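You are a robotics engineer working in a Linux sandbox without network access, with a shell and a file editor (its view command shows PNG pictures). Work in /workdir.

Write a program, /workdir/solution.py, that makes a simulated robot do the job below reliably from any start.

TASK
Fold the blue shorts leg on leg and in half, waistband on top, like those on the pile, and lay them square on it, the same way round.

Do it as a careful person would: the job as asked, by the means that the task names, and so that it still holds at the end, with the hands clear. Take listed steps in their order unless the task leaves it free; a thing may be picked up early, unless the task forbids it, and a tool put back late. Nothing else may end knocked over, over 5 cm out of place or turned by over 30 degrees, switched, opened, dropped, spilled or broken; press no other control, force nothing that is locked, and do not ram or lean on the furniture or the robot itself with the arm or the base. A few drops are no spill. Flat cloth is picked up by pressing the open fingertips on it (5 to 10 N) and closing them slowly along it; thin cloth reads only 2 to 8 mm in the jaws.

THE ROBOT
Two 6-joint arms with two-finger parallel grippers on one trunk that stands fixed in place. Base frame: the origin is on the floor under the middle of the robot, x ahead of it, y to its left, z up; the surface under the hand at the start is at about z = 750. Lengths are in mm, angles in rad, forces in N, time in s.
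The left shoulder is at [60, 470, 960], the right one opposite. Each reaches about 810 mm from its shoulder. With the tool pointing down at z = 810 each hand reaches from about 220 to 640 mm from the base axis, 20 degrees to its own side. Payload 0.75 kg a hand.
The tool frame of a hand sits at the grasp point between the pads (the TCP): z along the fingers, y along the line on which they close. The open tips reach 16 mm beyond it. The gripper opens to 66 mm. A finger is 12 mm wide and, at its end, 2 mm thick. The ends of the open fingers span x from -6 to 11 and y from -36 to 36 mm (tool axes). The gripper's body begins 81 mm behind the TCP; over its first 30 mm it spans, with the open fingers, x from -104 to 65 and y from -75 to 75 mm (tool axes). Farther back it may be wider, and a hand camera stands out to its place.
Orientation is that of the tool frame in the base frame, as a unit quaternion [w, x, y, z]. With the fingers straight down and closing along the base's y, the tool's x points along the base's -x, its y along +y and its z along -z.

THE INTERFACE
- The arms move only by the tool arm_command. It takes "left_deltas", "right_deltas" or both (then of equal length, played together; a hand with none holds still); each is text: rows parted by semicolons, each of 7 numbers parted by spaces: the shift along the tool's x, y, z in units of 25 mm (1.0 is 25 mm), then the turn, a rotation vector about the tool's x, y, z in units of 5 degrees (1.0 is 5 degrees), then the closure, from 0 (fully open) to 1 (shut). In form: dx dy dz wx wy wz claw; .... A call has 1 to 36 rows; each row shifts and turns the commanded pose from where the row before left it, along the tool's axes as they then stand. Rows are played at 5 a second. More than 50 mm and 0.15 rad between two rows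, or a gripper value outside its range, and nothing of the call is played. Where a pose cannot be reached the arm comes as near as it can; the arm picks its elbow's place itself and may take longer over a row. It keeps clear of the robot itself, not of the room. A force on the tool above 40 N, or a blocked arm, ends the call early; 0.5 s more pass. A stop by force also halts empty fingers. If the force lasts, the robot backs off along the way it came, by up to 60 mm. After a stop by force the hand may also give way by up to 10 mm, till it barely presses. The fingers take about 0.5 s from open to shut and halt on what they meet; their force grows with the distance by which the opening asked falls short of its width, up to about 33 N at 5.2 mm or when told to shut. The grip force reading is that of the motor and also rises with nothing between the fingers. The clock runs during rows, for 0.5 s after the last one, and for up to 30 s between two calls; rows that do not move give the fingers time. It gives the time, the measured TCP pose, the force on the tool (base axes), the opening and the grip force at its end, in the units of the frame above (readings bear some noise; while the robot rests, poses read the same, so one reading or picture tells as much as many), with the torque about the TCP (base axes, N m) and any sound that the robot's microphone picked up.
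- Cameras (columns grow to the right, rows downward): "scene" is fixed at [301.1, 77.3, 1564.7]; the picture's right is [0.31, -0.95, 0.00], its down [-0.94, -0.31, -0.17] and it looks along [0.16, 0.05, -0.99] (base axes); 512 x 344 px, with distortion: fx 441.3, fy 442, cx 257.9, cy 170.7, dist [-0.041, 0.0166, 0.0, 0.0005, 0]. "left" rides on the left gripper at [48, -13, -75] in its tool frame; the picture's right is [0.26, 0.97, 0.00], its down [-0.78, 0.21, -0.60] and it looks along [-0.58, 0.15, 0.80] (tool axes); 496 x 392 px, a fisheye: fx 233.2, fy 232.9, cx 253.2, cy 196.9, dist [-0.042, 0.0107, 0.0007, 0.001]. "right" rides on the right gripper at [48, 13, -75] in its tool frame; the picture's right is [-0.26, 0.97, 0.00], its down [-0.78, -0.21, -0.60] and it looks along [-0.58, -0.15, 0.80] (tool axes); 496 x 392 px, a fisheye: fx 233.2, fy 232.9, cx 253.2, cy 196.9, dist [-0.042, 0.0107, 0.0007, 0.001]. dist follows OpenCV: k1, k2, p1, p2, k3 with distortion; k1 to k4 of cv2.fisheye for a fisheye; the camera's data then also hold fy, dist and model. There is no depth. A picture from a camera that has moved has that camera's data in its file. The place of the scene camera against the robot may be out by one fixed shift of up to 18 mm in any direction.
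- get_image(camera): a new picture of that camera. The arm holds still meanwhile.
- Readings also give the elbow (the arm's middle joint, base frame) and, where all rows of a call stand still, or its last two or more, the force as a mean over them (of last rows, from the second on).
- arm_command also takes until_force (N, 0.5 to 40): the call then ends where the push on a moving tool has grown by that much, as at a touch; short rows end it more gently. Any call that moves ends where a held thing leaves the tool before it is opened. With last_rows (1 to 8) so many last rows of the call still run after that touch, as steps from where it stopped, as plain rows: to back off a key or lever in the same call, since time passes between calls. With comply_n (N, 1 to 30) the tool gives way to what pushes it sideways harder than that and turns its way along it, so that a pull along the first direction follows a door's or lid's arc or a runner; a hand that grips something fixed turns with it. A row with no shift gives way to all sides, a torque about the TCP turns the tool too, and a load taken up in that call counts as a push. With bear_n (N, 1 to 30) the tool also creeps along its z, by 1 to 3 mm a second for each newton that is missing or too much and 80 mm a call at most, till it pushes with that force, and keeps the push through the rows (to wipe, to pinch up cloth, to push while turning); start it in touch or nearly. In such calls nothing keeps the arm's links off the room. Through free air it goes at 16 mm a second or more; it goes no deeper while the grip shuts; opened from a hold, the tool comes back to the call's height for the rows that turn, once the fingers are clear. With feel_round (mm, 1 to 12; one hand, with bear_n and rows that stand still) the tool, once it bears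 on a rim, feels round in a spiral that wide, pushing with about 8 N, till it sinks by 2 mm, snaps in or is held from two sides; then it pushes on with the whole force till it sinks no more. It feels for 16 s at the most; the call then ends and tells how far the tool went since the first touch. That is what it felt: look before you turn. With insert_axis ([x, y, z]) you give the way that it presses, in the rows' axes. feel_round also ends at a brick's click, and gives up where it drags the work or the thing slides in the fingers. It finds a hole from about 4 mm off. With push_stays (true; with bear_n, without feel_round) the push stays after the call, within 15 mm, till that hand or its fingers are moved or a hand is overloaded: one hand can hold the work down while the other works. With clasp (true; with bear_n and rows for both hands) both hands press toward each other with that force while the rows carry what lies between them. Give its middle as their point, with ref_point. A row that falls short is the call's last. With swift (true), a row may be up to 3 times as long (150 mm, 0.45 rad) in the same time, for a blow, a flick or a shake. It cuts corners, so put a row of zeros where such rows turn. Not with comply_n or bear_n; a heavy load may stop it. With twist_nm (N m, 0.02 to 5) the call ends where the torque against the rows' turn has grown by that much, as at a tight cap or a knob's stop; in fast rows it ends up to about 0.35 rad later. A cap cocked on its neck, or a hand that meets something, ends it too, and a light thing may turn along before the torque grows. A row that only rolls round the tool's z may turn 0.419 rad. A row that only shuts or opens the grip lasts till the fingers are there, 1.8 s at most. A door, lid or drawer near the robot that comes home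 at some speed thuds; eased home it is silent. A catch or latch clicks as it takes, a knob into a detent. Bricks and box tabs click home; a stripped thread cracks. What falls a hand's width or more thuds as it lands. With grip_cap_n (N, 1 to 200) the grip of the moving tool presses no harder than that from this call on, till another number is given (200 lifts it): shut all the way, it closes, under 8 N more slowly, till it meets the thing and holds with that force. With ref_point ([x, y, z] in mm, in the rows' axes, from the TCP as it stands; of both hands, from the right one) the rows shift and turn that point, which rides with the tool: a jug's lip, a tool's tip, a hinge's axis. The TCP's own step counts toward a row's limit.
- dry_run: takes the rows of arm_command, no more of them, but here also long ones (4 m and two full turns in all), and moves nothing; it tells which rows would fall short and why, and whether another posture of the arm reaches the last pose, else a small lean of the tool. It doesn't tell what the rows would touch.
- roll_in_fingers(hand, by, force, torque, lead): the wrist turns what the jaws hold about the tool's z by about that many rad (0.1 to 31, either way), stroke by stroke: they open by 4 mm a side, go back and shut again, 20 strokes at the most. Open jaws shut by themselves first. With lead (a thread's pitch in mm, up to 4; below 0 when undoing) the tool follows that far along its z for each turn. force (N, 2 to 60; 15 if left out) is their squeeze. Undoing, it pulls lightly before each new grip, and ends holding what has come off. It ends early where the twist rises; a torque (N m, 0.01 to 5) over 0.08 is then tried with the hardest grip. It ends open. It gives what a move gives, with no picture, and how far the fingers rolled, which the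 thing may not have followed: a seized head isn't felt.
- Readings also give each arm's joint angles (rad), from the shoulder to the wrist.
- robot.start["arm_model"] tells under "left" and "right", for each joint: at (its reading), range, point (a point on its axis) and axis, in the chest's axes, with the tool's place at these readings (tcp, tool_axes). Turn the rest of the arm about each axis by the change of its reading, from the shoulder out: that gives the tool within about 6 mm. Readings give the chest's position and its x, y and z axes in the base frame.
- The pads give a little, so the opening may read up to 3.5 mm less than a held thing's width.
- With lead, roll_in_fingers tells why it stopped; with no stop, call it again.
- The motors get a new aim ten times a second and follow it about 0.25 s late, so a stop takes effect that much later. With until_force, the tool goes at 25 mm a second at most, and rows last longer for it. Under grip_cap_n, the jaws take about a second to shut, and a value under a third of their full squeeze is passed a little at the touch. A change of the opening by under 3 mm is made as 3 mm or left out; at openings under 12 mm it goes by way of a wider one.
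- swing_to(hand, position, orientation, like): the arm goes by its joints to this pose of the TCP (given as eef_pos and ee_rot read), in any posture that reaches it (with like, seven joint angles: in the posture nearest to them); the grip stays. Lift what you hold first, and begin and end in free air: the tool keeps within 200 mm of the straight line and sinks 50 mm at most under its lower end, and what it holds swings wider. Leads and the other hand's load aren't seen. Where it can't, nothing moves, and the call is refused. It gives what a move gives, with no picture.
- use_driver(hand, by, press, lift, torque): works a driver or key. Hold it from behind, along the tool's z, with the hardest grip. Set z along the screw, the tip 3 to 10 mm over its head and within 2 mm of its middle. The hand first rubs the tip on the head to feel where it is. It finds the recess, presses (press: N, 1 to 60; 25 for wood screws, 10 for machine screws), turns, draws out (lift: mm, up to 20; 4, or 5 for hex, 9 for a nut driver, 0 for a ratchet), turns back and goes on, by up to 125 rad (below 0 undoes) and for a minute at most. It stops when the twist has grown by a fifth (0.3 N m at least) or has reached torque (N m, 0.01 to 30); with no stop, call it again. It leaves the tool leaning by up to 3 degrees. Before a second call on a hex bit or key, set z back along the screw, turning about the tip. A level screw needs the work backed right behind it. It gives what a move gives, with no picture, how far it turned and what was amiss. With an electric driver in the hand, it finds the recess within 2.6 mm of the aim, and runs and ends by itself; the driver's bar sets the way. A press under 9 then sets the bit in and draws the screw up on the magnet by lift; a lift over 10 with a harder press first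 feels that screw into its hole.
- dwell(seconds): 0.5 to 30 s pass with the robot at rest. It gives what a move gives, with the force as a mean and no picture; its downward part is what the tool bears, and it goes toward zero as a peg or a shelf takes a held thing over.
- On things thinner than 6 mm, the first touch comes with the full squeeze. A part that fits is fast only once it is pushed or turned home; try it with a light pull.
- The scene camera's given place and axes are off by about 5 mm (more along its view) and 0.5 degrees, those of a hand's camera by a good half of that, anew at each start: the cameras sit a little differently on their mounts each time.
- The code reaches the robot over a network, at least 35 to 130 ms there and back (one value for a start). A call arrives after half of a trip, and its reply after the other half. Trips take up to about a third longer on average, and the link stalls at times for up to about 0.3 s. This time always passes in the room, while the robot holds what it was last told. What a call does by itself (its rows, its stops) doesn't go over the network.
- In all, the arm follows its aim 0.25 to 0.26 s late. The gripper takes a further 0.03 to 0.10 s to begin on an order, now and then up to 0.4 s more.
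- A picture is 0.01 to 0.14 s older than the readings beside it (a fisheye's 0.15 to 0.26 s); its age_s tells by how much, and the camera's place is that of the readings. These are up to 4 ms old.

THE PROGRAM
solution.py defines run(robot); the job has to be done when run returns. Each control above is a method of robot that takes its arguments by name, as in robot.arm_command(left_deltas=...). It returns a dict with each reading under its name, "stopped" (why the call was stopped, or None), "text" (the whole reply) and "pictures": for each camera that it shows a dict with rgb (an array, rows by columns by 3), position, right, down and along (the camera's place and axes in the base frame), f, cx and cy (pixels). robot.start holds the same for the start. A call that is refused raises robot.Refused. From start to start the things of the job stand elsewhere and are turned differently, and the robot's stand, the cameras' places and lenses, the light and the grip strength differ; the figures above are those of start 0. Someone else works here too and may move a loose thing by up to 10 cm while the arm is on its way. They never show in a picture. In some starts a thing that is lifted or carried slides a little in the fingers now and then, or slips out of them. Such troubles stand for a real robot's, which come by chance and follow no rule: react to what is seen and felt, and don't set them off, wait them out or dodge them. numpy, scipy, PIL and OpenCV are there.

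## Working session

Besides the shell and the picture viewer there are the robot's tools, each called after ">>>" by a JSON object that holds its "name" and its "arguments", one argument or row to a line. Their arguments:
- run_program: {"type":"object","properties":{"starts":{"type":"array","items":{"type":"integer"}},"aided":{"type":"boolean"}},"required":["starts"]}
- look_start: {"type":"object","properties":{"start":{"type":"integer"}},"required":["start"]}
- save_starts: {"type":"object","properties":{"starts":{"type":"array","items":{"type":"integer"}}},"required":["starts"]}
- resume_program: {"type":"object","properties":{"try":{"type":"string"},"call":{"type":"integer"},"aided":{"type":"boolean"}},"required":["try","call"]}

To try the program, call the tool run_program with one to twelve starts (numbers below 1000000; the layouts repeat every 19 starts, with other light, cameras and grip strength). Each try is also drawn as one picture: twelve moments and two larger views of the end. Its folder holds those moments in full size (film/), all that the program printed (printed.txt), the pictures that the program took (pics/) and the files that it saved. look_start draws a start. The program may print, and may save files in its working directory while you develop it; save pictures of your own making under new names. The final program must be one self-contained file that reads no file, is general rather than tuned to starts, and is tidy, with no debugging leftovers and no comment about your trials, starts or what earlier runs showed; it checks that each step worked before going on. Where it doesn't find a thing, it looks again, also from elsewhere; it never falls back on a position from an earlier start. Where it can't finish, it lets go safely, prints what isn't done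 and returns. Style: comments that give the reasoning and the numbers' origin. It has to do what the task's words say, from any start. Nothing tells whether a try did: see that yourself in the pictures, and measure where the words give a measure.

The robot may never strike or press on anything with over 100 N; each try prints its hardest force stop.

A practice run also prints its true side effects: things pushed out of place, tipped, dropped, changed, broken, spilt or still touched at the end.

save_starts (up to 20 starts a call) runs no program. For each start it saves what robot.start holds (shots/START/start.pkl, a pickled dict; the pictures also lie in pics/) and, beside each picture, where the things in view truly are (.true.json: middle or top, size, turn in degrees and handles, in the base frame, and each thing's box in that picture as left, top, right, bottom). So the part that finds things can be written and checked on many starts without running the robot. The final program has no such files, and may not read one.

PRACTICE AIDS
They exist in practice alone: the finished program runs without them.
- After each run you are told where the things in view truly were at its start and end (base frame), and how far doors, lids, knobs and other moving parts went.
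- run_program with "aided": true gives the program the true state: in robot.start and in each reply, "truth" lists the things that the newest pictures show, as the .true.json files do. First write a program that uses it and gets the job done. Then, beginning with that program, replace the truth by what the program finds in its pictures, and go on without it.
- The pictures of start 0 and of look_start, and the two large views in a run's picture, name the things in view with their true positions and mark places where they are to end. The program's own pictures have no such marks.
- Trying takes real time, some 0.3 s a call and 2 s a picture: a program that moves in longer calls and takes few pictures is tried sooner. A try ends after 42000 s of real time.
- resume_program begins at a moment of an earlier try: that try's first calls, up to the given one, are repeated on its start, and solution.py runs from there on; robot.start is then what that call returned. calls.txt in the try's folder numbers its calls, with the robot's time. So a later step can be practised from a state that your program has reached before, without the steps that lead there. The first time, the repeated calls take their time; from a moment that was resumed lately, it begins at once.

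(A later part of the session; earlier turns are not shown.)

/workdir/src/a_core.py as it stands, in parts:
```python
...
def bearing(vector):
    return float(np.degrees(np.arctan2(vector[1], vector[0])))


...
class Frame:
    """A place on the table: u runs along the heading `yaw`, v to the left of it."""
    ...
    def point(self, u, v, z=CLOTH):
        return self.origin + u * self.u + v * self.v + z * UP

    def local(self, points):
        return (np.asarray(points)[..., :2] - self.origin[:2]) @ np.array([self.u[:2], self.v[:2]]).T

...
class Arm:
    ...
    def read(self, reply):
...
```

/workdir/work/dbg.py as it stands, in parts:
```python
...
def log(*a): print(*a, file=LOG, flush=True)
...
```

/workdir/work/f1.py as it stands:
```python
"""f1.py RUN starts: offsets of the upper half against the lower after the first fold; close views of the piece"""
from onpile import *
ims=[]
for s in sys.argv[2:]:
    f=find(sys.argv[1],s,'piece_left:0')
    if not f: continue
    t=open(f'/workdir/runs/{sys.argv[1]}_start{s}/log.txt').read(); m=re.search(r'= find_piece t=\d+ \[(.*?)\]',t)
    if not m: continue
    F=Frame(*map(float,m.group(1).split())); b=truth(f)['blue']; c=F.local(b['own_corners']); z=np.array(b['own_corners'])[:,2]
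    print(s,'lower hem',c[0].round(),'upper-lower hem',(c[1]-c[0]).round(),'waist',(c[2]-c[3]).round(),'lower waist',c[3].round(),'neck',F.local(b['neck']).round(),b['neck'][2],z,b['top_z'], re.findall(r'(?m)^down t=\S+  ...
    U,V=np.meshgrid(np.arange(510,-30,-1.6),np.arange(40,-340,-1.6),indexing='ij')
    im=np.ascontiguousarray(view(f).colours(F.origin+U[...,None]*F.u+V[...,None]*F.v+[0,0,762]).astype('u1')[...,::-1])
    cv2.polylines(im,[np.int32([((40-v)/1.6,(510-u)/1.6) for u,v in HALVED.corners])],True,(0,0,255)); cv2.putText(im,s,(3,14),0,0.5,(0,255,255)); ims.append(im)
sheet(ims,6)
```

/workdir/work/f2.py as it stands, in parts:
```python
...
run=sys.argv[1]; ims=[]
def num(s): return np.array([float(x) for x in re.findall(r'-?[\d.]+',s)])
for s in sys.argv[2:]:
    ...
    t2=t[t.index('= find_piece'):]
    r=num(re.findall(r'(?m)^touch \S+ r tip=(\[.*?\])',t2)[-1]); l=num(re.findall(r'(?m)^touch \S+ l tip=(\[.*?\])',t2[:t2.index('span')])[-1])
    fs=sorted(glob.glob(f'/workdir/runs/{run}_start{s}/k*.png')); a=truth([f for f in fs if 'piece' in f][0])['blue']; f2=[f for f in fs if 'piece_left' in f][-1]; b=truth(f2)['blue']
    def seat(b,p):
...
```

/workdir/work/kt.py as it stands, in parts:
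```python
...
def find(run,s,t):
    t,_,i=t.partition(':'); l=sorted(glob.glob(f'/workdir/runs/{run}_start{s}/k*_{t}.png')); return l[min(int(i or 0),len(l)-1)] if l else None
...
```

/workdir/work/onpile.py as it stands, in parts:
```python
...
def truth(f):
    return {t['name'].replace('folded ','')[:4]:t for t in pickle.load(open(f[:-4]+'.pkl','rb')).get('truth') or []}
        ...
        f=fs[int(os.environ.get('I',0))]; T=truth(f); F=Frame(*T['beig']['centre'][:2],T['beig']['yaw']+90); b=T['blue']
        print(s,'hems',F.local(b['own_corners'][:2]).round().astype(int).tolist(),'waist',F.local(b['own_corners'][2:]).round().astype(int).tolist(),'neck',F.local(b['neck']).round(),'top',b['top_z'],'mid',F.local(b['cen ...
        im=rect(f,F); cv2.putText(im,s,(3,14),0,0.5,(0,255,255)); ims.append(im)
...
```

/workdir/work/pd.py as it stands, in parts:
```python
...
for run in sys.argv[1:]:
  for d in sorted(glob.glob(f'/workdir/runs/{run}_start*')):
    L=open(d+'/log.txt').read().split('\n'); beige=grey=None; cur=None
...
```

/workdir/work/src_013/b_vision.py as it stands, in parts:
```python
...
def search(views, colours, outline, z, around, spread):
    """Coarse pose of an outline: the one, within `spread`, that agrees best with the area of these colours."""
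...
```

View /workdir/work/v.png

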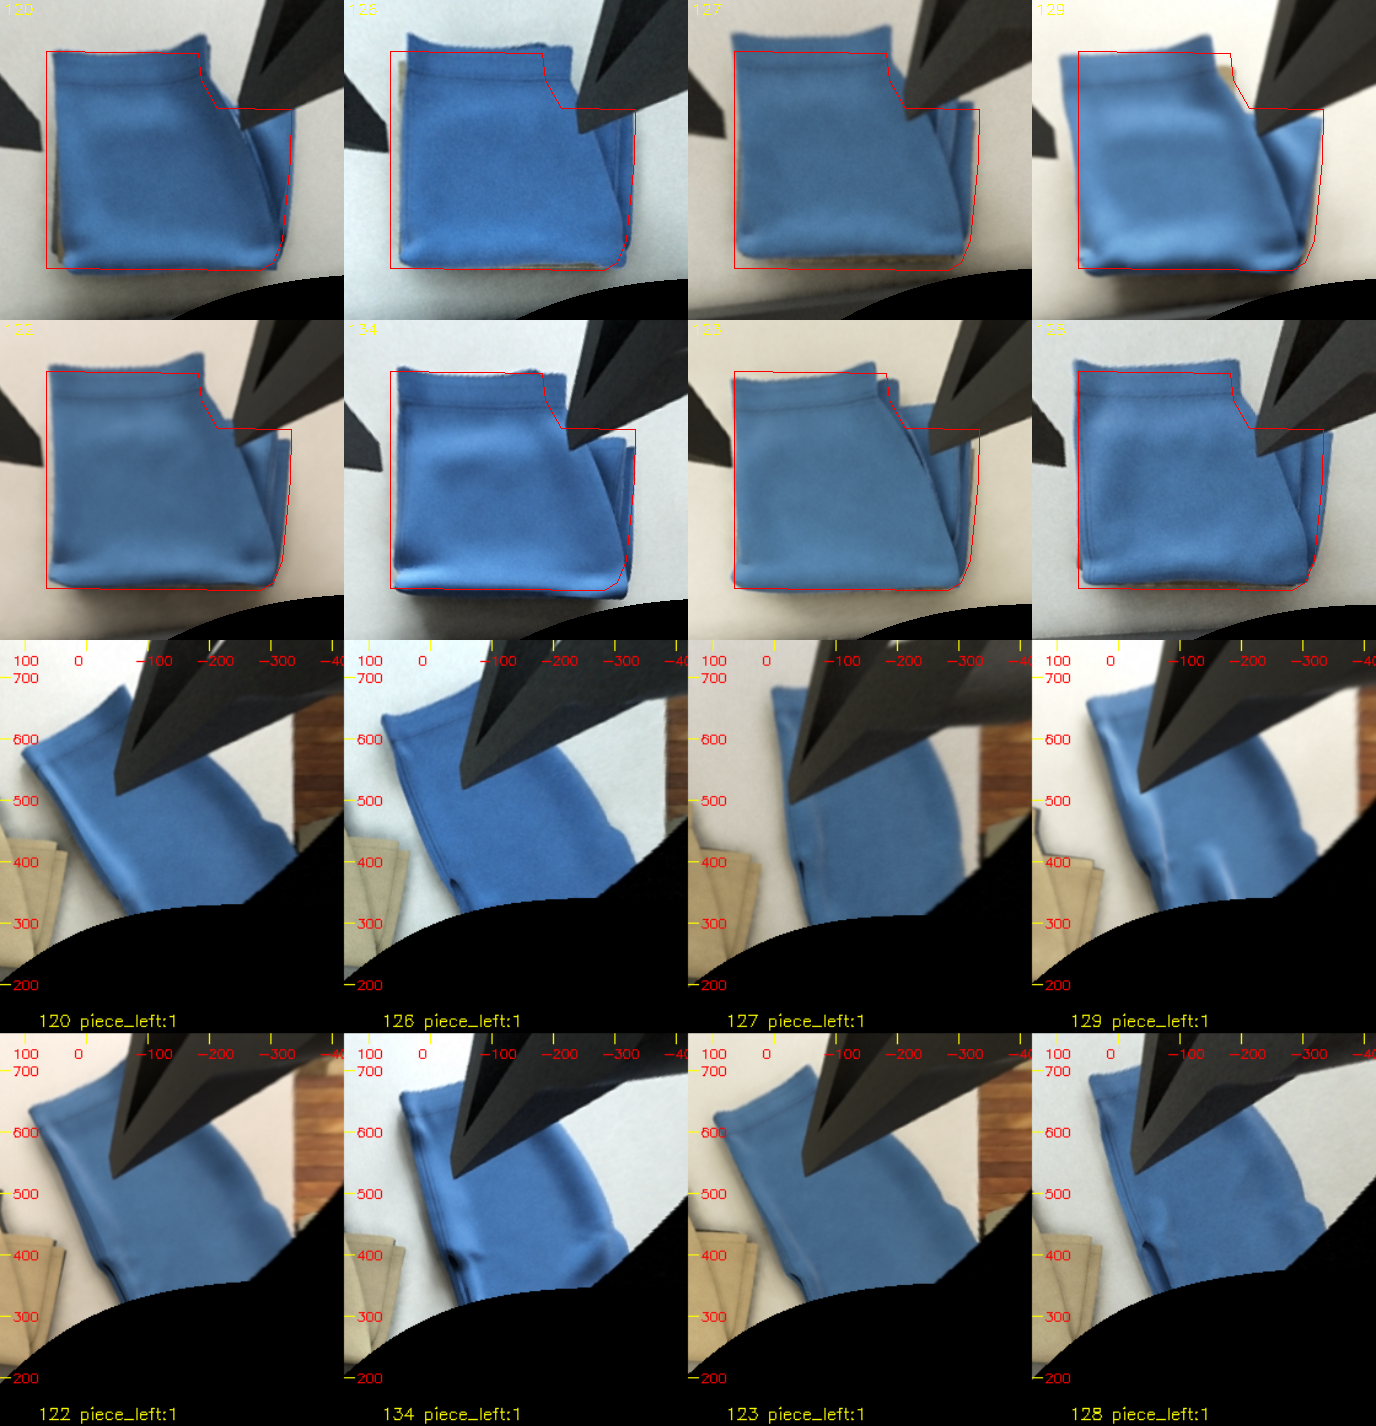

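```bash
cd /workdir/work; python f1.py 014 120 126 127 129 122 134 123 128; python f2.py 014 120 126 127 129 122 134 123 128; python pd.py 014; grep -h -A1 'out of reach' ../runs/014*/text.txt | cut -c1-260; grep -h 'find_piece' ../runs/014*/log.txt | paste - -
```

```text
120 lower hem [   3. -295.] upper-lower hem [ 8. -6.] waist [ 5. -4.] lower waist [ 479. -177.] neck [471.  13.] 761.0 [768. 751. 751. 776.] 781.0 ['[595. 247. 761.]', '[224. 148. 768.]']
126 lower hem [  -2. -297.] upper-lower hem [9. 9.] waist [ 2. 22.] lower waist [ 479. -190.] neck [462.   4.] 777.0 [780. 751. 751. 766.] 780.0 ['[598. 243. 763.]', '[229. 151. 766.]']
127 lower hem [  -8. -282.] upper-lower hem [-1. 29.] waist [-2. -2.] lower waist [ 473. -188.] neck [465.   6.] 760.0 [768. 751. 752. 775.] 783.0 ['[596. 240. 765.]', '[225. 148. 769.]']
129 lower hem [  15. -299.] upper-lower hem [ 5. -6.] waist [-7.  4.] lower waist [ 490. -171.] neck [476.  17.] 762.0 [769. 752. 751. 779.] 785.0 ['[594. 247. 768.]', '[224. 148. 772.]']
122 lower hem [  10. -300.] upper-lower hem [-6. 12.] waist [-11.   1.] lower waist [ 485. -173.] neck [470.  17.] 759.0 [780. 751. 751. 774.] 780.0 ['[596. 245. 764.]', '[225. 130. 776.]']
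134 lower hem [   3. -303.] upper-lower hem [13. 17.] waist [ 5. 26.] lower waist [ 484. -196.] neck [470.   0.] 769.0 [767. 751. 752. 764.] 776.0 ['[593. 240. 764.]', '[234. 149. 769.]']
123 lower hem [  12. -306.] upper-lower hem [-26.  17.] waist [-16. -32.] lower waist [ 484. -167.] neck [467.  -0.] 752.0 [776. 752. 753. 765.] 781.0 ['[597. 249. 761.]', '[226. 147. 769.]']
128 lower hem [   2. -309.] upper-lower hem [-6. 28.] waist [-4. 15.] lower waist [ 478. -193.] neck [466.   4.] 770.0 [765. 752. 751. 771.] 772.0 ['[598. 245. 766.]', '[229. 138. 771.]']
120 right [-264. -481.] 11 left [-262.  -20.] 30 down [-111.  128.] [-106.  -92.] -> neck [129. 152.] waist [135. -39.] turn 2 hem [  50. -143.] [  62. -148.]
126 right [-278. -449.] 13 left [-260.   -5.] 23 down [-107.  130.] [-103.  -87.] -> neck [141. 126.] waist [138. -53.] turn -1 hem [  63. -147.] [  79. -122.]
127 right [-259. -505.] 8 left [-248.  -18.] 7 down [-94. 132.] [-95. -86.] -> neck [141. 157.] waist [146. -36.] turn 1 hem [  64. -145.] [  88. -108.]
129 right [-293. -491.] 11 left [-263.  -30.] 14 down [-112.  132.] [-109.  -74.] -> neck [132. 183.] waist [146.  -7.] turn 4 hem [  36. -134.] [  52. -146.]
122 right [-261. -468.] 13 left [-258.  -27.] 23 down [-106.  132.] [-104.  -86.] -> neck [138. 154.] waist [137. -38.] turn 0 hem [  47. -151.] [  74. -127.]
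134 right [-294. -459.] 13 left [-262.    1.] 16 down [-114.  133.] [-112.  -87.] -> neck [137. 133.] waist [135. -47.] turn -1 hem [  46. -150.] [  51. -132.]
123 right [-255. -458.] 12 left [-248.  -12.] 24 down [-109.  134.] [-105.  -85.] -> neck [127. 148.] waist [133. -35.] turn 2 hem [  58. -142.] [ 102. -121.]
128 right [-266. -486.] 15 left [-255.  -12.] 17 down [-103.  133.] [-101.  -84.] -> neck [136. 150.] waist [145. -26.] turn 3 hem [  53. -159.] [  80. -124.]
014_start120 left plan [  0.6  -6.2 426.8] pile slant -4.9 len 421 turn -19 want -20 hand u 19.0 13.0 err [11.  1.] grey [-4. -4.] [-8. 11.] 0.0
014_start122 left plan [5.000e-01 2.000e-01 3.902e+02] pile slant 0.3 len 388 turn -14 want -14 hand u 4.0 5.0 err [6. 3.] grey [-5. -8.] [-8. -2.] 1.0
014_start123 left plan [ 5.000e-01 -4.000e-01  4.382e+02] pile slant -1.7 len 449 turn -5 want -7 hand u -6.0 1.0 err [11. -9.] grey [ -7. -14.] [-5.  9.] 1.0
014_start126 left plan [  0.4   2.6 336.3] pile slant 4.7 len 335 turn -4 want -4 hand u -11.0 -13.0 err [14.  1.] grey [-9. -9.] [-9.  4.] 2.0
014_start127 left plan [4.00e-01 3.90e+00 4.42e+02] pile slant 2.5 len 456 turn 7 want 7 hand u -13.0 -6.0 err [-14. -13.] grey [-3. -2.] [-5. 12.] 0.0
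014_start128 left plan [  0.4   2.2 297.4] pile slant 1.7 len 304 turn 8 want 4 hand u -14.0 -12.0 err [ 5. -8.] grey [-4. -4.] [-9. 10.] -2.0
014_start129 left plan [  0.7 -15.  371.3] pile slant -17.6 len 373 turn -27 want -28 hand u 50.0 44.0 err [-9. -7.] grey [-8.  3.] [-4.  2.] 1.0
014_start134 left plan [  0.4   4.3 266.6] pile slant 5.1 len 260 turn -4 want -5 hand u -24.0 -18.0 err [14.  8.] grey [ -8. -11.] [-8.  1.] 0.0
014_start120 right plan [3.00e-01 1.00e+00 4.29e+02] pile slant 0.4 len 424 turn 16 want 19 hand u -13.0 -25.0 err [15. -0.] grey [-8. 11.] [-6.  5.] 0.0
014_start122 right plan [2.000e-01 7.100e+00 3.886e+02] pile slant 4.8 len 390 turn 11 want 13 hand u -1.0 -37.0 err [20.  3.] grey [-7. -2.] [-5. -9.] 1.0
014_start123 right plan [3.000e-01 5.300e+00 4.468e+02] pile slant 4.5 len 446 turn 0 want 4 hand u -9.0 -38.0 err [25. -3.] grey [-5.  9.] [-3.  5.] 0.0
014_start126 right plan [2.000e-01 9.000e+00 3.365e+02] pile slant 7.9 len 338 turn 2 want 3 hand u -5.0 -27.0 err [20.  2.] grey [-9.  4.] [-10.  -1.] -1.0
014_start127 right plan [2.000e-01 9.000e+00 4.559e+02] pile slant 8.6 len 463 turn -13 want -8 hand u 2.0 -28.0 err [16.  3.] grey [-5. 12.] [ 1. 16.] 0.0
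014_start128 right plan [3.00e-01 8.40e+00 3.06e+02] pile slant 7.3 len 309 turn -11 want -7 hand u -13.0 -33.0 err [8. 2.] grey [-9. 10.] [-3. 14.] 1.0
014_start129 right plan [  0.5 -10.7 381.1] pile slant -13.1 len 402 turn 26 want 27 hand u -47.0 -38.0 err [24. 22.] grey [-4.  2.] [-5.  6.] -1.0
014_start134 right plan [1.000e-01 9.000e+00 2.581e+02] pile slant 6.5 len 265 turn 4 want 4 hand u -13.0 -27.0 err [30.  6.] grey [-8.  1.] [-8. -6.] 0.0
   >> right hand out of reach, approached as far as the arm can: row 5 (row 5: the arm would meet the robot's body; short by 0.0 mm and 0.0 rad)
   >> right joints allow a turn about the tool's z of: [0.698, 0.0]
--
   >> right hand out of reach, approached as far as the arm can: row 1 (row 1: the arm would meet the robot's body; short by 0.0 mm and 0.0 rad)
   >> right joints allow a turn about the tool's z of: [0.698, 0.0]
--
   >> right hand out of reach, approached as far as the arm can: row 2 (row 2: the arm would meet the robot's body; short by 8.0 mm and 0.0 rad)
   >> left joints allow a turn about the tool's z of: [1.047, -0.698]
--
   >> right hand out of reach, approached as far as the arm can: row 1 (row 1: the arm would meet the robot's body; short by 0.0 mm and 0.0 rad)
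   >> right joints allow a turn about the tool's z of: [0.698, 0.0]
--
   >> right hand out of reach, approached as far as the arm can: row 9 (row 9: the arm would meet the robot's body; short by 25.0 mm and 0.087 rad)
   >> left joints allow a turn about the tool's z of: [3.665, -2.443]
--
   >> right hand out of reach, approached as far as the arm can: row 9 (row 9: the arm would meet the robot's body; short by 15.0 mm and 0.052 rad)
   >> left joints allow a turn about the tool's z of: [3.665, -2.443]
--
   >> left hand out of reach, approached as far as the arm can: row 6 (row 6: the arm would meet the robot's body; short by 0.0 mm and 0.0 rad)
   >> left joints allow a turn about the tool's z of: [0.0, -0.524]
--
   >> left hand out of reach, approached as far as the arm can: row 2 (row 2: the arm would meet the robot's body; short by 9.0 mm and 0.0 rad)
   >> left joints allow a turn about the tool's z of: [0.0, -0.524]
--
   >> left hand out of reach, approached as far as the arm can: row 2 (row 2: the arm would meet the robot's body; short by 0.0 mm and 0.0 rad)
   >> left joints allow a turn about the tool's z of: [0.0, -0.524]
= find_piece t=62 [166.4 205.5   7.7]	= find_piece t=106 [ 157.1 -121.6   27.5]
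= find_piece t=85 [167.9 175.1  10.5]	= find_piece t=127 [191.6 -84.7  20.3]
= find_piece t=80 [175.9 196.5   9.1]	= find_piece t=124 [191.1 -79.2  20.9]
= find_piece t=76 [175.8 195.6   7.8]	= find_piece t=119 [178.5 -82.2  19.8]
= find_piece t=87 [161.6 213.2   6.2]	= find_piece t=137 [201.2 -42.1   5.3]
= find_piece t=67 [174.  183.8  11.7]	= find_piece t=114 [224.3 -69.1  13.9]
= find_piece t=71 [166.7 204.5   8.2]	= find_piece t=121 [194.7 -39.3   8.4]
= find_piece t=65 [170.9 193.1   8.4]	= find_piece t=107 [192.4 -58.4  12.4]
```

```bash
cd /workdir/work; python kt.py 014 down2_scene 1.8 130,640,-100,480,795 4 120 126 127 129 122 134 123 128; cp v.png v2.png; python kt.py 013 down2_scene 1.8 130,640,-100,480,795 4 119 121 125 136; python - <<'E'
import cv2,numpy as np
cv2.imwrite('v.png',np.vstack([cv2.imread('v2.png'),cv2.imread('v.png')]))
E
grep -h -B3 -A2 'out of reach' ../runs/014*/text.txt | grep -v 'joints allow' | cut -c1-230 | head -50
```

```text
9.4 4 [] | l want=[236. 170. 764.] read=[240. 167. 769.] true=[244. 163. 771.] F=[ 1. -3.  4.] gap=0.0 | r want=[ 233. -130.  758.] read=[ 234. -124.  765.] true=[ 240. -129.  772.] F=[0. 2. 3.] gap=0.0
11.2 6 ['bear_n', 'insert_axis'] | l want=[236. 170. 764.] read=[242. 165. 752.] true=[246. 161. 754.] F=[-3.  4. 16.] gap=0.0
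   >> right hand out of reach, approached as far as the arm can: row 5 (row 5: the arm would meet the robot's body; short by 0.0 mm and 0.0 rad)
12.7 6 ['bear_n', 'insert_axis'] | r want=[ 233. -130.  758.] read=[ 235. -124.  751.] true=[ 240. -129.  758.] F=[-1.  0.  6.] gap=0.0
   >> right hand out of reach, approached as far as the arm can: row 1 (row 1: the arm would meet the robot's body; short by 0.0 mm and 0.0 rad)
13.5 6 ['bear_n', 'insert_axis'] | r want=[ 233. -130.  741.] read=[ 235. -124.  750.] true=[ 240. -129.  758.] F=[-1.  0.  6.] gap=0.0
   >> right hand out of reach, approached as far as the arm can: row 2 (row 2: the arm would meet the robot's body; short by 8.0 mm and 0.0 rad)
--
23.4 6 ['bear_n', 'insert_axis'] | l want=[236. 170. 745.] read=[244. 160. 752.] true=[248. 155. 754.] F=[-1.  0.  5.] gap=0.0
25.2 6 ['bear_n', 'insert_axis'] | r want=[ 233. -130.  758.] read=[ 235. -120.  751.] true=[ 241. -125.  758.] F=[-2. -1.  6.] gap=0.0
   >> right hand out of reach, approached as far as the arm can: row 1 (row 1: the arm would meet the robot's body; short by 0.0 mm and 0.0 rad)
25.9 6 ['bear_n', 'insert_axis'] | r want=[ 233. -130.  741.] read=[ 235. -120.  750.] true=[ 241. -125.  758.] F=[-1. -1.  6.] gap=0.0
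--
70.7 16 [] | l want=[681. -12. 944.] read=[683. -12. 967.] true=[682. -10. 976.] F=[-4.  4.  2.] gap=6.2 | r want=[ 393. -249. 1004.] read=[ 388. -247. 1010.] true=[ 387. -251. 1016.] F=[4. 2. 2.] gap=3.6
   >> right hand out of reach, approached as far as the arm can: row 9 (row 9: the arm would meet the robot's body; short by 25.0 mm and 0.087 rad)
--
53.6 15 [] | l want=[667. -22. 949.] read=[670. -19. 972.] true=[683.  -7. 976.] F=[ 2. -2.  3.] gap=4.6 | r want=[ 390. -252.  999.] read=[ 387. -251. 1005.] true=[ 389. -251. 1016.] F=[1. 1. 2.] gap=4.2
   >> right hand out of reach, approached as far as the arm can: row 9 (row 9: the arm would meet the robot's body; short by 15.0 mm and 0.052 rad)
--
9.3 4 [] | l want=[226. 141. 766.] read=[231. 138. 772.] true=[234. 138. 772.] F=[ 0. -2.  3.] gap=0.0 | r want=[ 247. -158.  764.] read=[ 249. -154.  772.] true=[ 242. -154.  774.] F=[2. 3. 2.] gap=0.0
   >> left hand out of reach, approached as far as the arm can: row 6 (row 6: the arm would meet the robot's body; short by 0.0 mm and 0.0 rad)
11.2 6 ['bear_n', 'insert_axis'] | l want=[226. 141. 766.] read=[230. 138. 753.] true=[234. 138. 753.] F=[-0. -1.  4.] gap=0.0
--
13.0 6 ['bear_n', 'insert_axis'] | r want=[ 247. -158.  764.] read=[ 249. -151.  757.] true=[ 242. -151.  759.] F=[-4. -6. 17.] gap=0.0
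14.9 6 ['bear_n', 'insert_axis'] | r want=[ 247. -158.  747.] read=[ 249. -151.  757.] true=[ 242. -151.  759.] F=[-3. -4. 15.] gap=0.0
   >> left hand out of reach, approached as far as the arm can: row 2 (row 2: the arm would meet the robot's body; short by 9.0 mm and 0.0 rad)
--
21.9 8 [] | l want=[226. 141. 766.] read=[233. 133. 777.] true=[237. 133. 777.] F=[ 1. -1.  3.] gap=0.0 | r want=[ 247. -158.  764.] read=[ 250. -154.  776.] true=[ 244. -154.  777.] F=[0. 1. 2.] gap=0.0
23.7 6 ['bear_n', 'insert_axis'] | l want=[226. 141. 766.] read=[233. 133. 757.] true=[237. 133. 757.] F=[ 1. -1.  4.] gap=0.0
   >> left hand out of reach, approached as far as the arm can: row 2 (row 2: the arm would meet the robot's body; short by 0.0 mm and 0.0 rad)
24.8 6 ['bear_n', 'insert_axis'] | l want=[226. 141. 747.] read=[233. 133. 753.] true=[237. 133. 753.] F=[1. 0. 3.] gap=0.0
```

View /workdir/work/v.png

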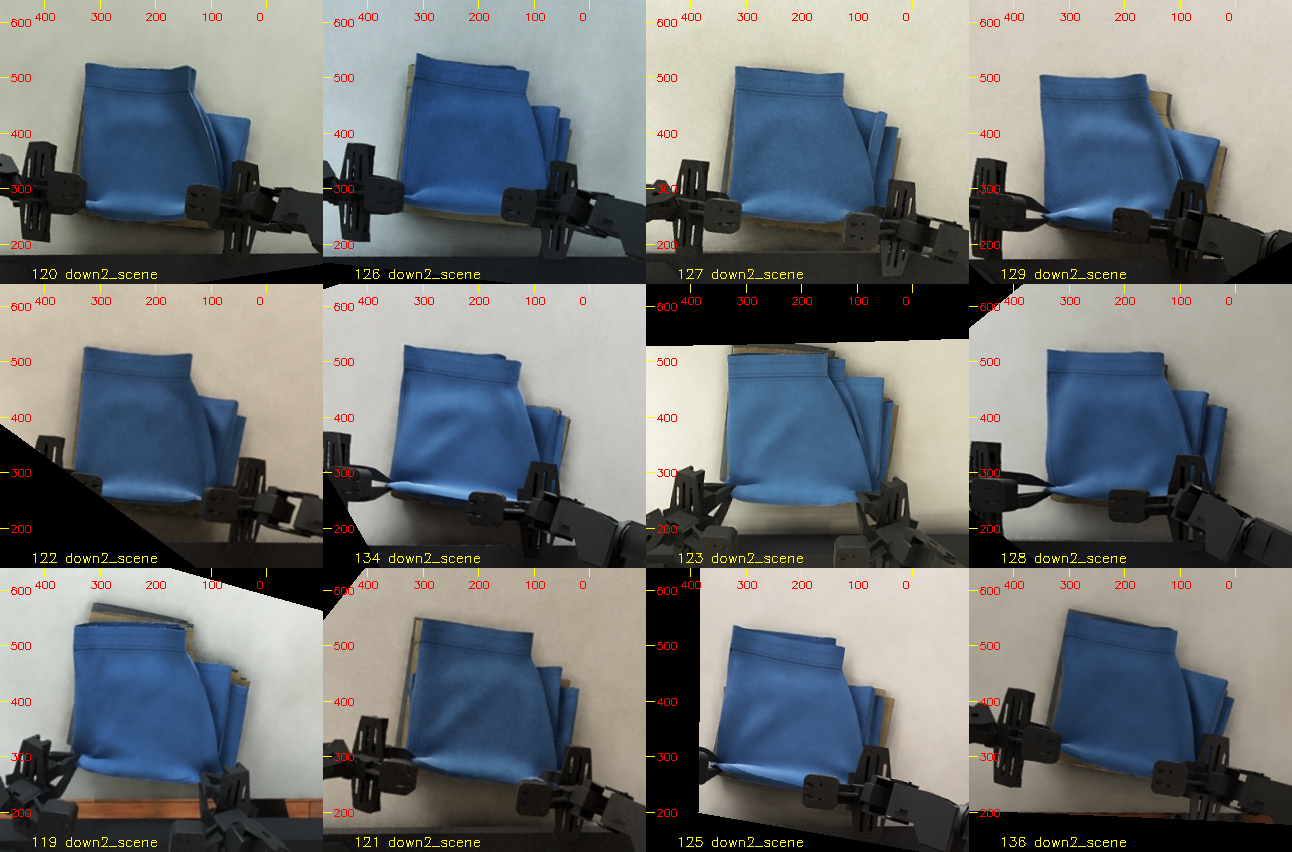

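```bash
cd /workdir/work; cat > f3.py <<'E'
"""f3.py RUN...: fold 1: hanging asymmetry, offsets when down and after release (positive: lower half shorter)"""
from onpile import *
def num(s): return np.array([float(x) for x in re.findall(r'-?[\d.]+',s)])
for run in sys.argv[1:]:
  for d in sorted(glob.glob(f'/workdir/runs/{run}_start*')):
    s=d.split('start')[1]; t=open(d+'/log.txt').read(); m=re.search(r'= find_piece t=\d+ \[(.*?)\]',t)
    if not m: continue
    F=Frame(*num(m.group(1))); out=[run,s]
    c=np.array(truth(find(run,s,'top_scene'))['blue']['own_corners']); out+=['hang dz hem %3.0f waist %3.0f'%(c[1,2]-c[0,2],c[2,2]-c[3,2])]
    for tag in ('down_scene','piece_left'):
        c=np.array(truth(find(run,s,tag))['blue']['own_corners']); l=F.local(c); out+=[tag[:5],'hem %3.0f %3.0f waist %3.0f %3.0f'%(*(l[1]-l[0]),*(l[2]-l[3]))]
    tt=t[:t.index('top t=')]; out+=['gaps',re.findall(r'(?m)^top t=.*gap=(\S+)',t),'slides',len(re.findall('rise t=\S+ . tip',tt))-1, t.split('\n')[0][-45:] if run=='013' else '']
    print(*out)
E
python f3.py 012 013 014 2>&1 | grep -v Warn
```

```text
  tt=t[:t.index('top t=')]; out+=['gaps',re.findall(r'(?m)^top t=.*gap=(\S+)',t),'slides',len(re.findall('rise t=\S+ . tip',tt))-1, t.split('\n')[0][-45:] if run=='013' else '']
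012 100 hang dz hem -19 waist -21 down_ hem  10  -9 waist   7  -2 piece hem  10 -10 waist   5   1 gaps ['7.0', '4.2'] slides 2 
012 101 hang dz hem   2 waist -17 down_ hem  -2   3 waist  -0  -7 piece hem  -1   4 waist  -2  -4 gaps ['5.6', '3.8'] slides 2 
012 102 hang dz hem -19 waist -15 down_ hem  10  -7 waist   3   3 piece hem   9  -5 waist   4   3 gaps ['4.3', '4.7'] slides 2 
012 103 hang dz hem  -3 waist   1 down_ hem   6  19 waist   5  25 piece hem   6  19 waist   5  28 gaps ['6.1', '6.1'] slides 5 
012 104 hang dz hem  18 waist -16 down_ hem  -7  30 waist  -2  -3 piece hem  -8  30 waist  -3   0 gaps ['6.0', '3.5'] slides 2 
012 106 hang dz hem -26 waist   3 down_ hem  30 -10 waist  17  22 piece hem  29  -8 waist  16  26 gaps ['6.2', '4.3'] slides 2 
012 107 hang dz hem  18 waist -21 down_ hem -21  23 waist -23   3 piece hem -22  29 waist -23   4 gaps ['7.0', '4.9'] slides 2 
012 108 hang dz hem -15 waist -23 down_ hem  11  -9 waist  10 -10 piece hem  10  -9 waist   6  -5 gaps ['4.9', '4.1'] slides 2 
012 109 hang dz hem  17 waist   0 down_ hem  -4  30 waist  -5  22 piece hem  -5  32 waist  -5  23 gaps ['5.0', '4.3'] slides 2 
012 110 hang dz hem -22 waist -17 down_ hem  16 -13 waist   8   1 piece hem  15 -12 waist   8   4 gaps ['5.2', '5.2'] slides 2 
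012 111 hang dz hem   1 waist -15 down_ hem   3   6 waist   0   1 piece hem   2   7 waist  -1   2 gaps ['5.2', '3.6'] slides 2 
012 117 hang dz hem -22 waist   2 down_ hem  23  -8 waist   9  25 piece hem  22  -8 waist   9  27 gaps ['4.6', '4.1'] slides 2 
013 119 hang dz hem  21 waist -16 down_ hem -12  27 waist  -8   3 piece hem -12  26 waist  -9   4 gaps ['4.4', '3.3'] slides 2 (484, 105) 0 35 0 {'left': 20.0, 'right': 42}
013 120 hang dz hem -19 waist -32 down_ hem   2  -8 waist  -2 -15 piece hem   1  -7 waist  -2 -14 gaps ['4.7', '4.3'] slides 2 (448, 85) 1 48 25 {'left': 20.0, 'right': 42}
013 121 hang dz hem  16 waist -24 down_ hem -18  36 waist  -9  -1 piece hem -17  36 waist -10   0 gaps ['5.1', '4.7'] slides 2 (452, 56) 2 15 0 {'left': 20.0, 'right': 34}
013 122 hang dz hem -17 waist -21 down_ hem   7  -7 waist   6  -3 piece hem   7  -7 waist   5  -1 gaps ['6.4', '4.5'] slides 2 (431, 17) 3 35 25 {'left': 20.0, 'right': 34}
013 123 hang dz hem   9 waist -65 down_ hem -36  17 waist -24 -52 piece hem -35  17 waist -26 -49 gaps ['4.9', '3.5'] slides 3 (436, 56) 4 48 0 {'left': 20.0, 'right': 42}
013 125 hang dz hem  -3 waist  -7 down_ hem  13  10 waist  10  14 piece hem  13  10 waist   9  16 gaps ['5.0', '3.8'] slides 2 448, -65) 5 15 25 {'left': 20.0, 'right': 42}
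013 126 hang dz hem -21 waist  -9 down_ hem  18  -7 waist   6  13 piece hem  18  -6 waist   5  14 gaps ['4.9', '4.2'] slides 2 (471, -11) 6 35 0 {'left': 20.0, 'right': 34}
013 127 hang dz hem -24 waist -15 down_ hem  16 -11 waist   7   2 piece hem  16 -11 waist   7   3 gaps ['5.1', '4.2'] slides 2 (459, 52) 7 48 25 {'left': 20.0, 'right': 34}
013 128 hang dz hem  11 waist   0 down_ hem   1  22 waist   3  18 piece hem   2  24 waist   2  21 gaps ['6.1', '4.8'] slides 5 (449, -97) 8 15 0 {'left': 20.0, 'right': 42}
013 129 hang dz hem -20 waist  -2 down_ hem   9  -7 waist  -2  13 piece hem   7  -4 waist  -2  13 gaps ['5.5', '4.2'] slides 4 (432, 2) 9 35 25 {'left': 20.0, 'right': 42}
013 134 hang dz hem  -2 waist   0 down_ hem  13  14 waist   6  24 piece hem  13  10 waist   6  23 gaps ['4.8', '3.8'] slides 2 4, -110) 13 48 25 {'left': 20.0, 'right': 42}
013 136 hang dz hem  -5 waist -10 down_ hem   3  12 waist   0   9 piece hem   2  12 waist  -1   9 gaps ['4.8', '3.6'] slides 3 498, 135) 12 35 0 {'left': 20.0, 'right': 42}
014 120 hang dz hem -21 waist -16 down_ hem   9  -7 waist   4  -6 piece hem   8  -6 waist   5  -4 gaps ['5.9', '4.3'] slides 2 
014 122 hang dz hem   3 waist -18 down_ hem  -6  13 waist -12  -1 piece hem  -6  12 waist -11   1 gaps ['6.2', '3.6'] slides 4 
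014 123 hang dz hem   6 waist -45 down_ hem -25  17 waist -15 -34 piece hem -26  17 waist -16 -32 gaps ['4.5', '3.5'] slides 3 
014 126 hang dz hem  -5 waist  -3 down_ hem   9   9 waist   3  20 piece hem   9   9 waist   2  22 gaps ['4.5', '3.8'] slides 2 
014 127 hang dz hem  -4 waist -23 down_ hem  -1  25 waist  -0  -3 piece hem  -1  29 waist  -2  -2 gaps ['6.1', '6.7'] slides 5 
014 128 hang dz hem  16 waist  -4 down_ hem  -7  27 waist  -3  14 piece hem  -6  28 waist  -4  15 gaps ['4.6', '4.2'] slides 2 
014 129 hang dz hem -18 waist -15 down_ hem   5  -6 waist  -8   2 piece hem   5  -6 waist  -7   4 gaps ['5.0', '4.2'] slides 4 
014 134 hang dz hem  -4 waist   0 down_ hem  13  16 waist   5  23 piece hem  13  17 waist   5  26 gaps ['5.8', '3.5'] slides 2 
```

```bash
cd /workdir/work; cat > f4.py <<'E'
"""f4.py RUN...: first pinches against the true middle, and the asymmetry that they gave"""
from onpile import *
def num(s): return np.array([float(x) for x in re.findall(r'-?[\d.]+',s)])
R=[]
for run in sys.argv[1:]:
  for d in sorted(glob.glob(f'/workdir/runs/{run}_start*')):
    s=d.split('start')[1]; t=open(d+'/log.txt').read()
    if 'top t=' not in t: continue
    tt=t[:t.index('top t=')]; S=Frame(*num(re.search(r'= survey t=\d+ \[(.*?)\]',t).group(1)))
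    c=np.array(truth(find(run,s,'top_scene'))['blue']['own_corners']); dz=(c[1,2]-c[0,2],c[2,2]-c[3,2])
    g=find(run,s,'gap_right:9'); c0=S.local(truth(find(run,s,'survey_left'))['blue']['own_corners']); c=S.local(truth(g)['blue']['own_corners'])
    h=S.local(num(re.findall(r'(?m)^touch \S+ r tip=(\[.*?\])',tt)[-1])); aim=S.local(num(re.findall(r'= close_legs t=\d+ \[(.*?)\]',tt)[-1]))
    b=truth(find(run,s,'seat_left'))['blue']; w=np.array(b['own_corners'][2:]); W=Frame(*w.mean(0)[:2],bearing(w[0]-w[1])-90); l=W.local(num(re.findall(r'(?m)^touch \S+ l tip=(\[.*?\])',tt)[-1]))
    sf=Frame(*num(re.search(r'= swing_waist t=\d+ \[(.*?)\]',t).group(1)))
    R.append((dz[0],dz[1],f'{run} {s} hem dz %3.0f  mid0 %3.0f mid %3.0f aim %3.0f hand %3.0f u %3.0f -> e %3.0f  slid %3.0f %3.0f'%(dz[0],c0[:2,1].mean(),c[:2,1].mean(),aim[1],h[1],h[0],h[1]-c[:2,1].mean()+c0[:2,1].mean(),*(c-c0)[:2,1]),
      f'{run} {s} waist dz %3.0f aim %3.0f hand %3.0f u %3.0f'%(dz[1],W.local(sf.point(435,0))[1],l[1],l[0])))
for a,b in zip(sorted(R),sorted(R,key=lambda r:r[1])): print(a[2],'  |  ',b[3])
E
python f4.py 012 013 014; python kt.py 014 gap_right:9 0.9 170,440,-150,150,754 4 120 126 127 129 122 134 123 128
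```

```text
012 106 hem dz -26  mid0   3 mid   2 aim  -0 hand  -2 u  50 -> e  -1  slid  59 -60   |   013 123 waist dz -65 aim   1 hand  -3 u -44
013 127 hem dz -24  mid0   2 mid   2 aim  -2 hand  -0 u  52 -> e  -0  slid  58 -59   |   014 123 waist dz -45 aim   2 hand  -0 u -43
012 110 hem dz -22  mid0   3 mid   5 aim  -4 hand  -3 u  50 -> e  -5  slid  58 -54   |   013 120 waist dz -32 aim  -8 hand  -9 u -41
012 117 hem dz -22  mid0   4 mid   5 aim  -2 hand  -1 u  51 -> e  -2  slid  57 -54   |   013 121 waist dz -24 aim   0 hand  -3 u -41
014 120 hem dz -21  mid0   6 mid   7 aim  -2 hand   1 u  50 -> e   0  slid  57 -56   |   012 108 waist dz -23 aim  -8 hand -12 u -31
013 126 hem dz -21  mid0   2 mid   1 aim  -2 hand  -3 u  50 -> e  -2  slid  56 -58   |   014 127 waist dz -23 aim  -3 hand  -4 u -27
013 129 hem dz -20  mid0   3 mid   8 aim  -2 hand  -1 u  51 -> e  -6  slid  61 -50   |   012 100 waist dz -21 aim  -2 hand  -5 u -39
013 120 hem dz -19  mid0   6 mid   8 aim  -2 hand   1 u  52 -> e  -1  slid  58 -55   |   012 107 waist dz -21 aim  -4 hand  -7 u -36
012 100 hem dz -19  mid0   2 mid   2 aim  -2 hand  -0 u  48 -> e  -1  slid  58 -57   |   013 122 waist dz -21 aim  -4 hand  -5 u -38
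012 102 hem dz -19  mid0   3 mid   4 aim  -1 hand   0 u  52 -> e  -1  slid  59 -55   |   014 122 waist dz -18 aim  -4 hand  -5 u -38
014 129 hem dz -18  mid0   3 mid   9 aim  -2 hand   1 u  51 -> e  -6  slid  61 -48   |   012 101 waist dz -17 aim  -5 hand  -8 u -32
013 122 hem dz -17  mid0   3 mid  -0 aim  -3 hand  -3 u  50 -> e   0  slid  53 -59   |   012 110 waist dz -17 aim  -3 hand  -3 u -42
012 108 hem dz -15  mid0   4 mid   4 aim  -1 hand   1 u  49 -> e   1  slid  59 -59   |   012 104 waist dz -16 aim   3 hand   1 u -37
013 136 hem dz  -5  mid0  -1 mid   3 aim -10 hand -10 u  51 -> e -14  slid  64 -56   |   013 119 waist dz -16 aim   2 hand  -3 u -37
014 126 hem dz  -5  mid0   3 mid   2 aim  -2 hand  -0 u  50 -> e   1  slid  56 -58   |   014 120 waist dz -16 aim  -3 hand  -4 u -37
014 127 hem dz  -4  mid0   2 mid   6 aim  -0 hand   2 u  50 -> e  -2  slid 125 -116   |   012 102 waist dz -15 aim  -0 hand  -2 u -39
014 134 hem dz  -4  mid0   2 mid  -0 aim  -2 hand  -1 u  50 -> e   0  slid  55 -58   |   012 111 waist dz -15 aim  -2 hand  -9 u -37
013 125 hem dz  -3  mid0   3 mid   1 aim  -0 hand   0 u  52 -> e   2  slid  54 -57   |   013 127 waist dz -15 aim  -6 hand  -9 u -33
012 103 hem dz  -3  mid0  -2 mid  -7 aim  -7 hand  -4 u  51 -> e   0  slid  56 -65   |   014 129 waist dz -15 aim  -6 hand  -7 u -48
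013 134 hem dz  -2  mid0   3 mid   0 aim  -2 hand  -2 u  49 -> e   0  slid  54 -59   |   013 136 waist dz -10 aim   1 hand   1 u -40
012 111 hem dz   1  mid0   3 mid   4 aim  -1 hand   0 u  50 -> e  -1  slid  58 -56   |   013 126 waist dz  -9 aim  -3 hand  -7 u -40
012 101 hem dz   2  mid0   5 mid   5 aim  -1 hand   1 u  50 -> e   0  slid  58 -57   |   013 125 waist dz  -7 aim   2 hand  -2 u -40
014 122 hem dz   3  mid0   2 mid   1 aim  -3 hand  -2 u  51 -> e  -1  slid  57 -59   |   014 128 waist dz  -4 aim  -3 hand  -7 u -43
014 123 hem dz   6  mid0   3 mid   3 aim  -3 hand  -2 u  52 -> e  -1  slid  57 -58   |   014 126 waist dz  -3 aim  -0 hand  -5 u -37
013 123 hem dz   9  mid0   3 mid   4 aim   1 hand   3 u  53 -> e   3  slid  57 -56   |   013 129 waist dz  -2 aim  -4 hand  -3 u -47
013 128 hem dz  11  mid0   1 mid  -5 aim   0 hand   3 u  50 -> e   8  slid 114 -126   |   012 109 waist dz   0 aim  -3 hand  -6 u -43
013 121 hem dz  16  mid0   3 mid   3 aim  -0 hand   0 u  50 -> e   1  slid  55 -56   |   013 128 waist dz   0 aim  -4 hand  -4 u -39
014 128 hem dz  16  mid0   1 mid  -1 aim  -2 hand   1 u  51 -> e   2  slid  56 -59   |   013 134 waist dz   0 aim   8 hand   6 u -42
012 109 hem dz  17  mid0   2 mid   2 aim  -0 hand   2 u  51 -> e   2  slid  55 -56   |   014 134 waist dz   0 aim   5 hand   4 u -46
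012 107 hem dz  18  mid0   3 mid   4 aim  -1 hand   0 u  49 -> e  -1  slid  59 -57   |   012 103 waist dz   1 aim   2 hand   4 u -38
012 104 hem dz  18  mid0   1 mid  -1 aim   3 hand   4 u  53 -> e   6  slid  57 -60   |   012 117 waist dz   2 aim   2 hand   1 u -44
013 119 hem dz  21  mid0  -1 mid  -0 aim  -1 hand   2 u  50 -> e   2  slid  58 -57   |   012 106 waist dz   3 aim   3 hand   4 u -37
```

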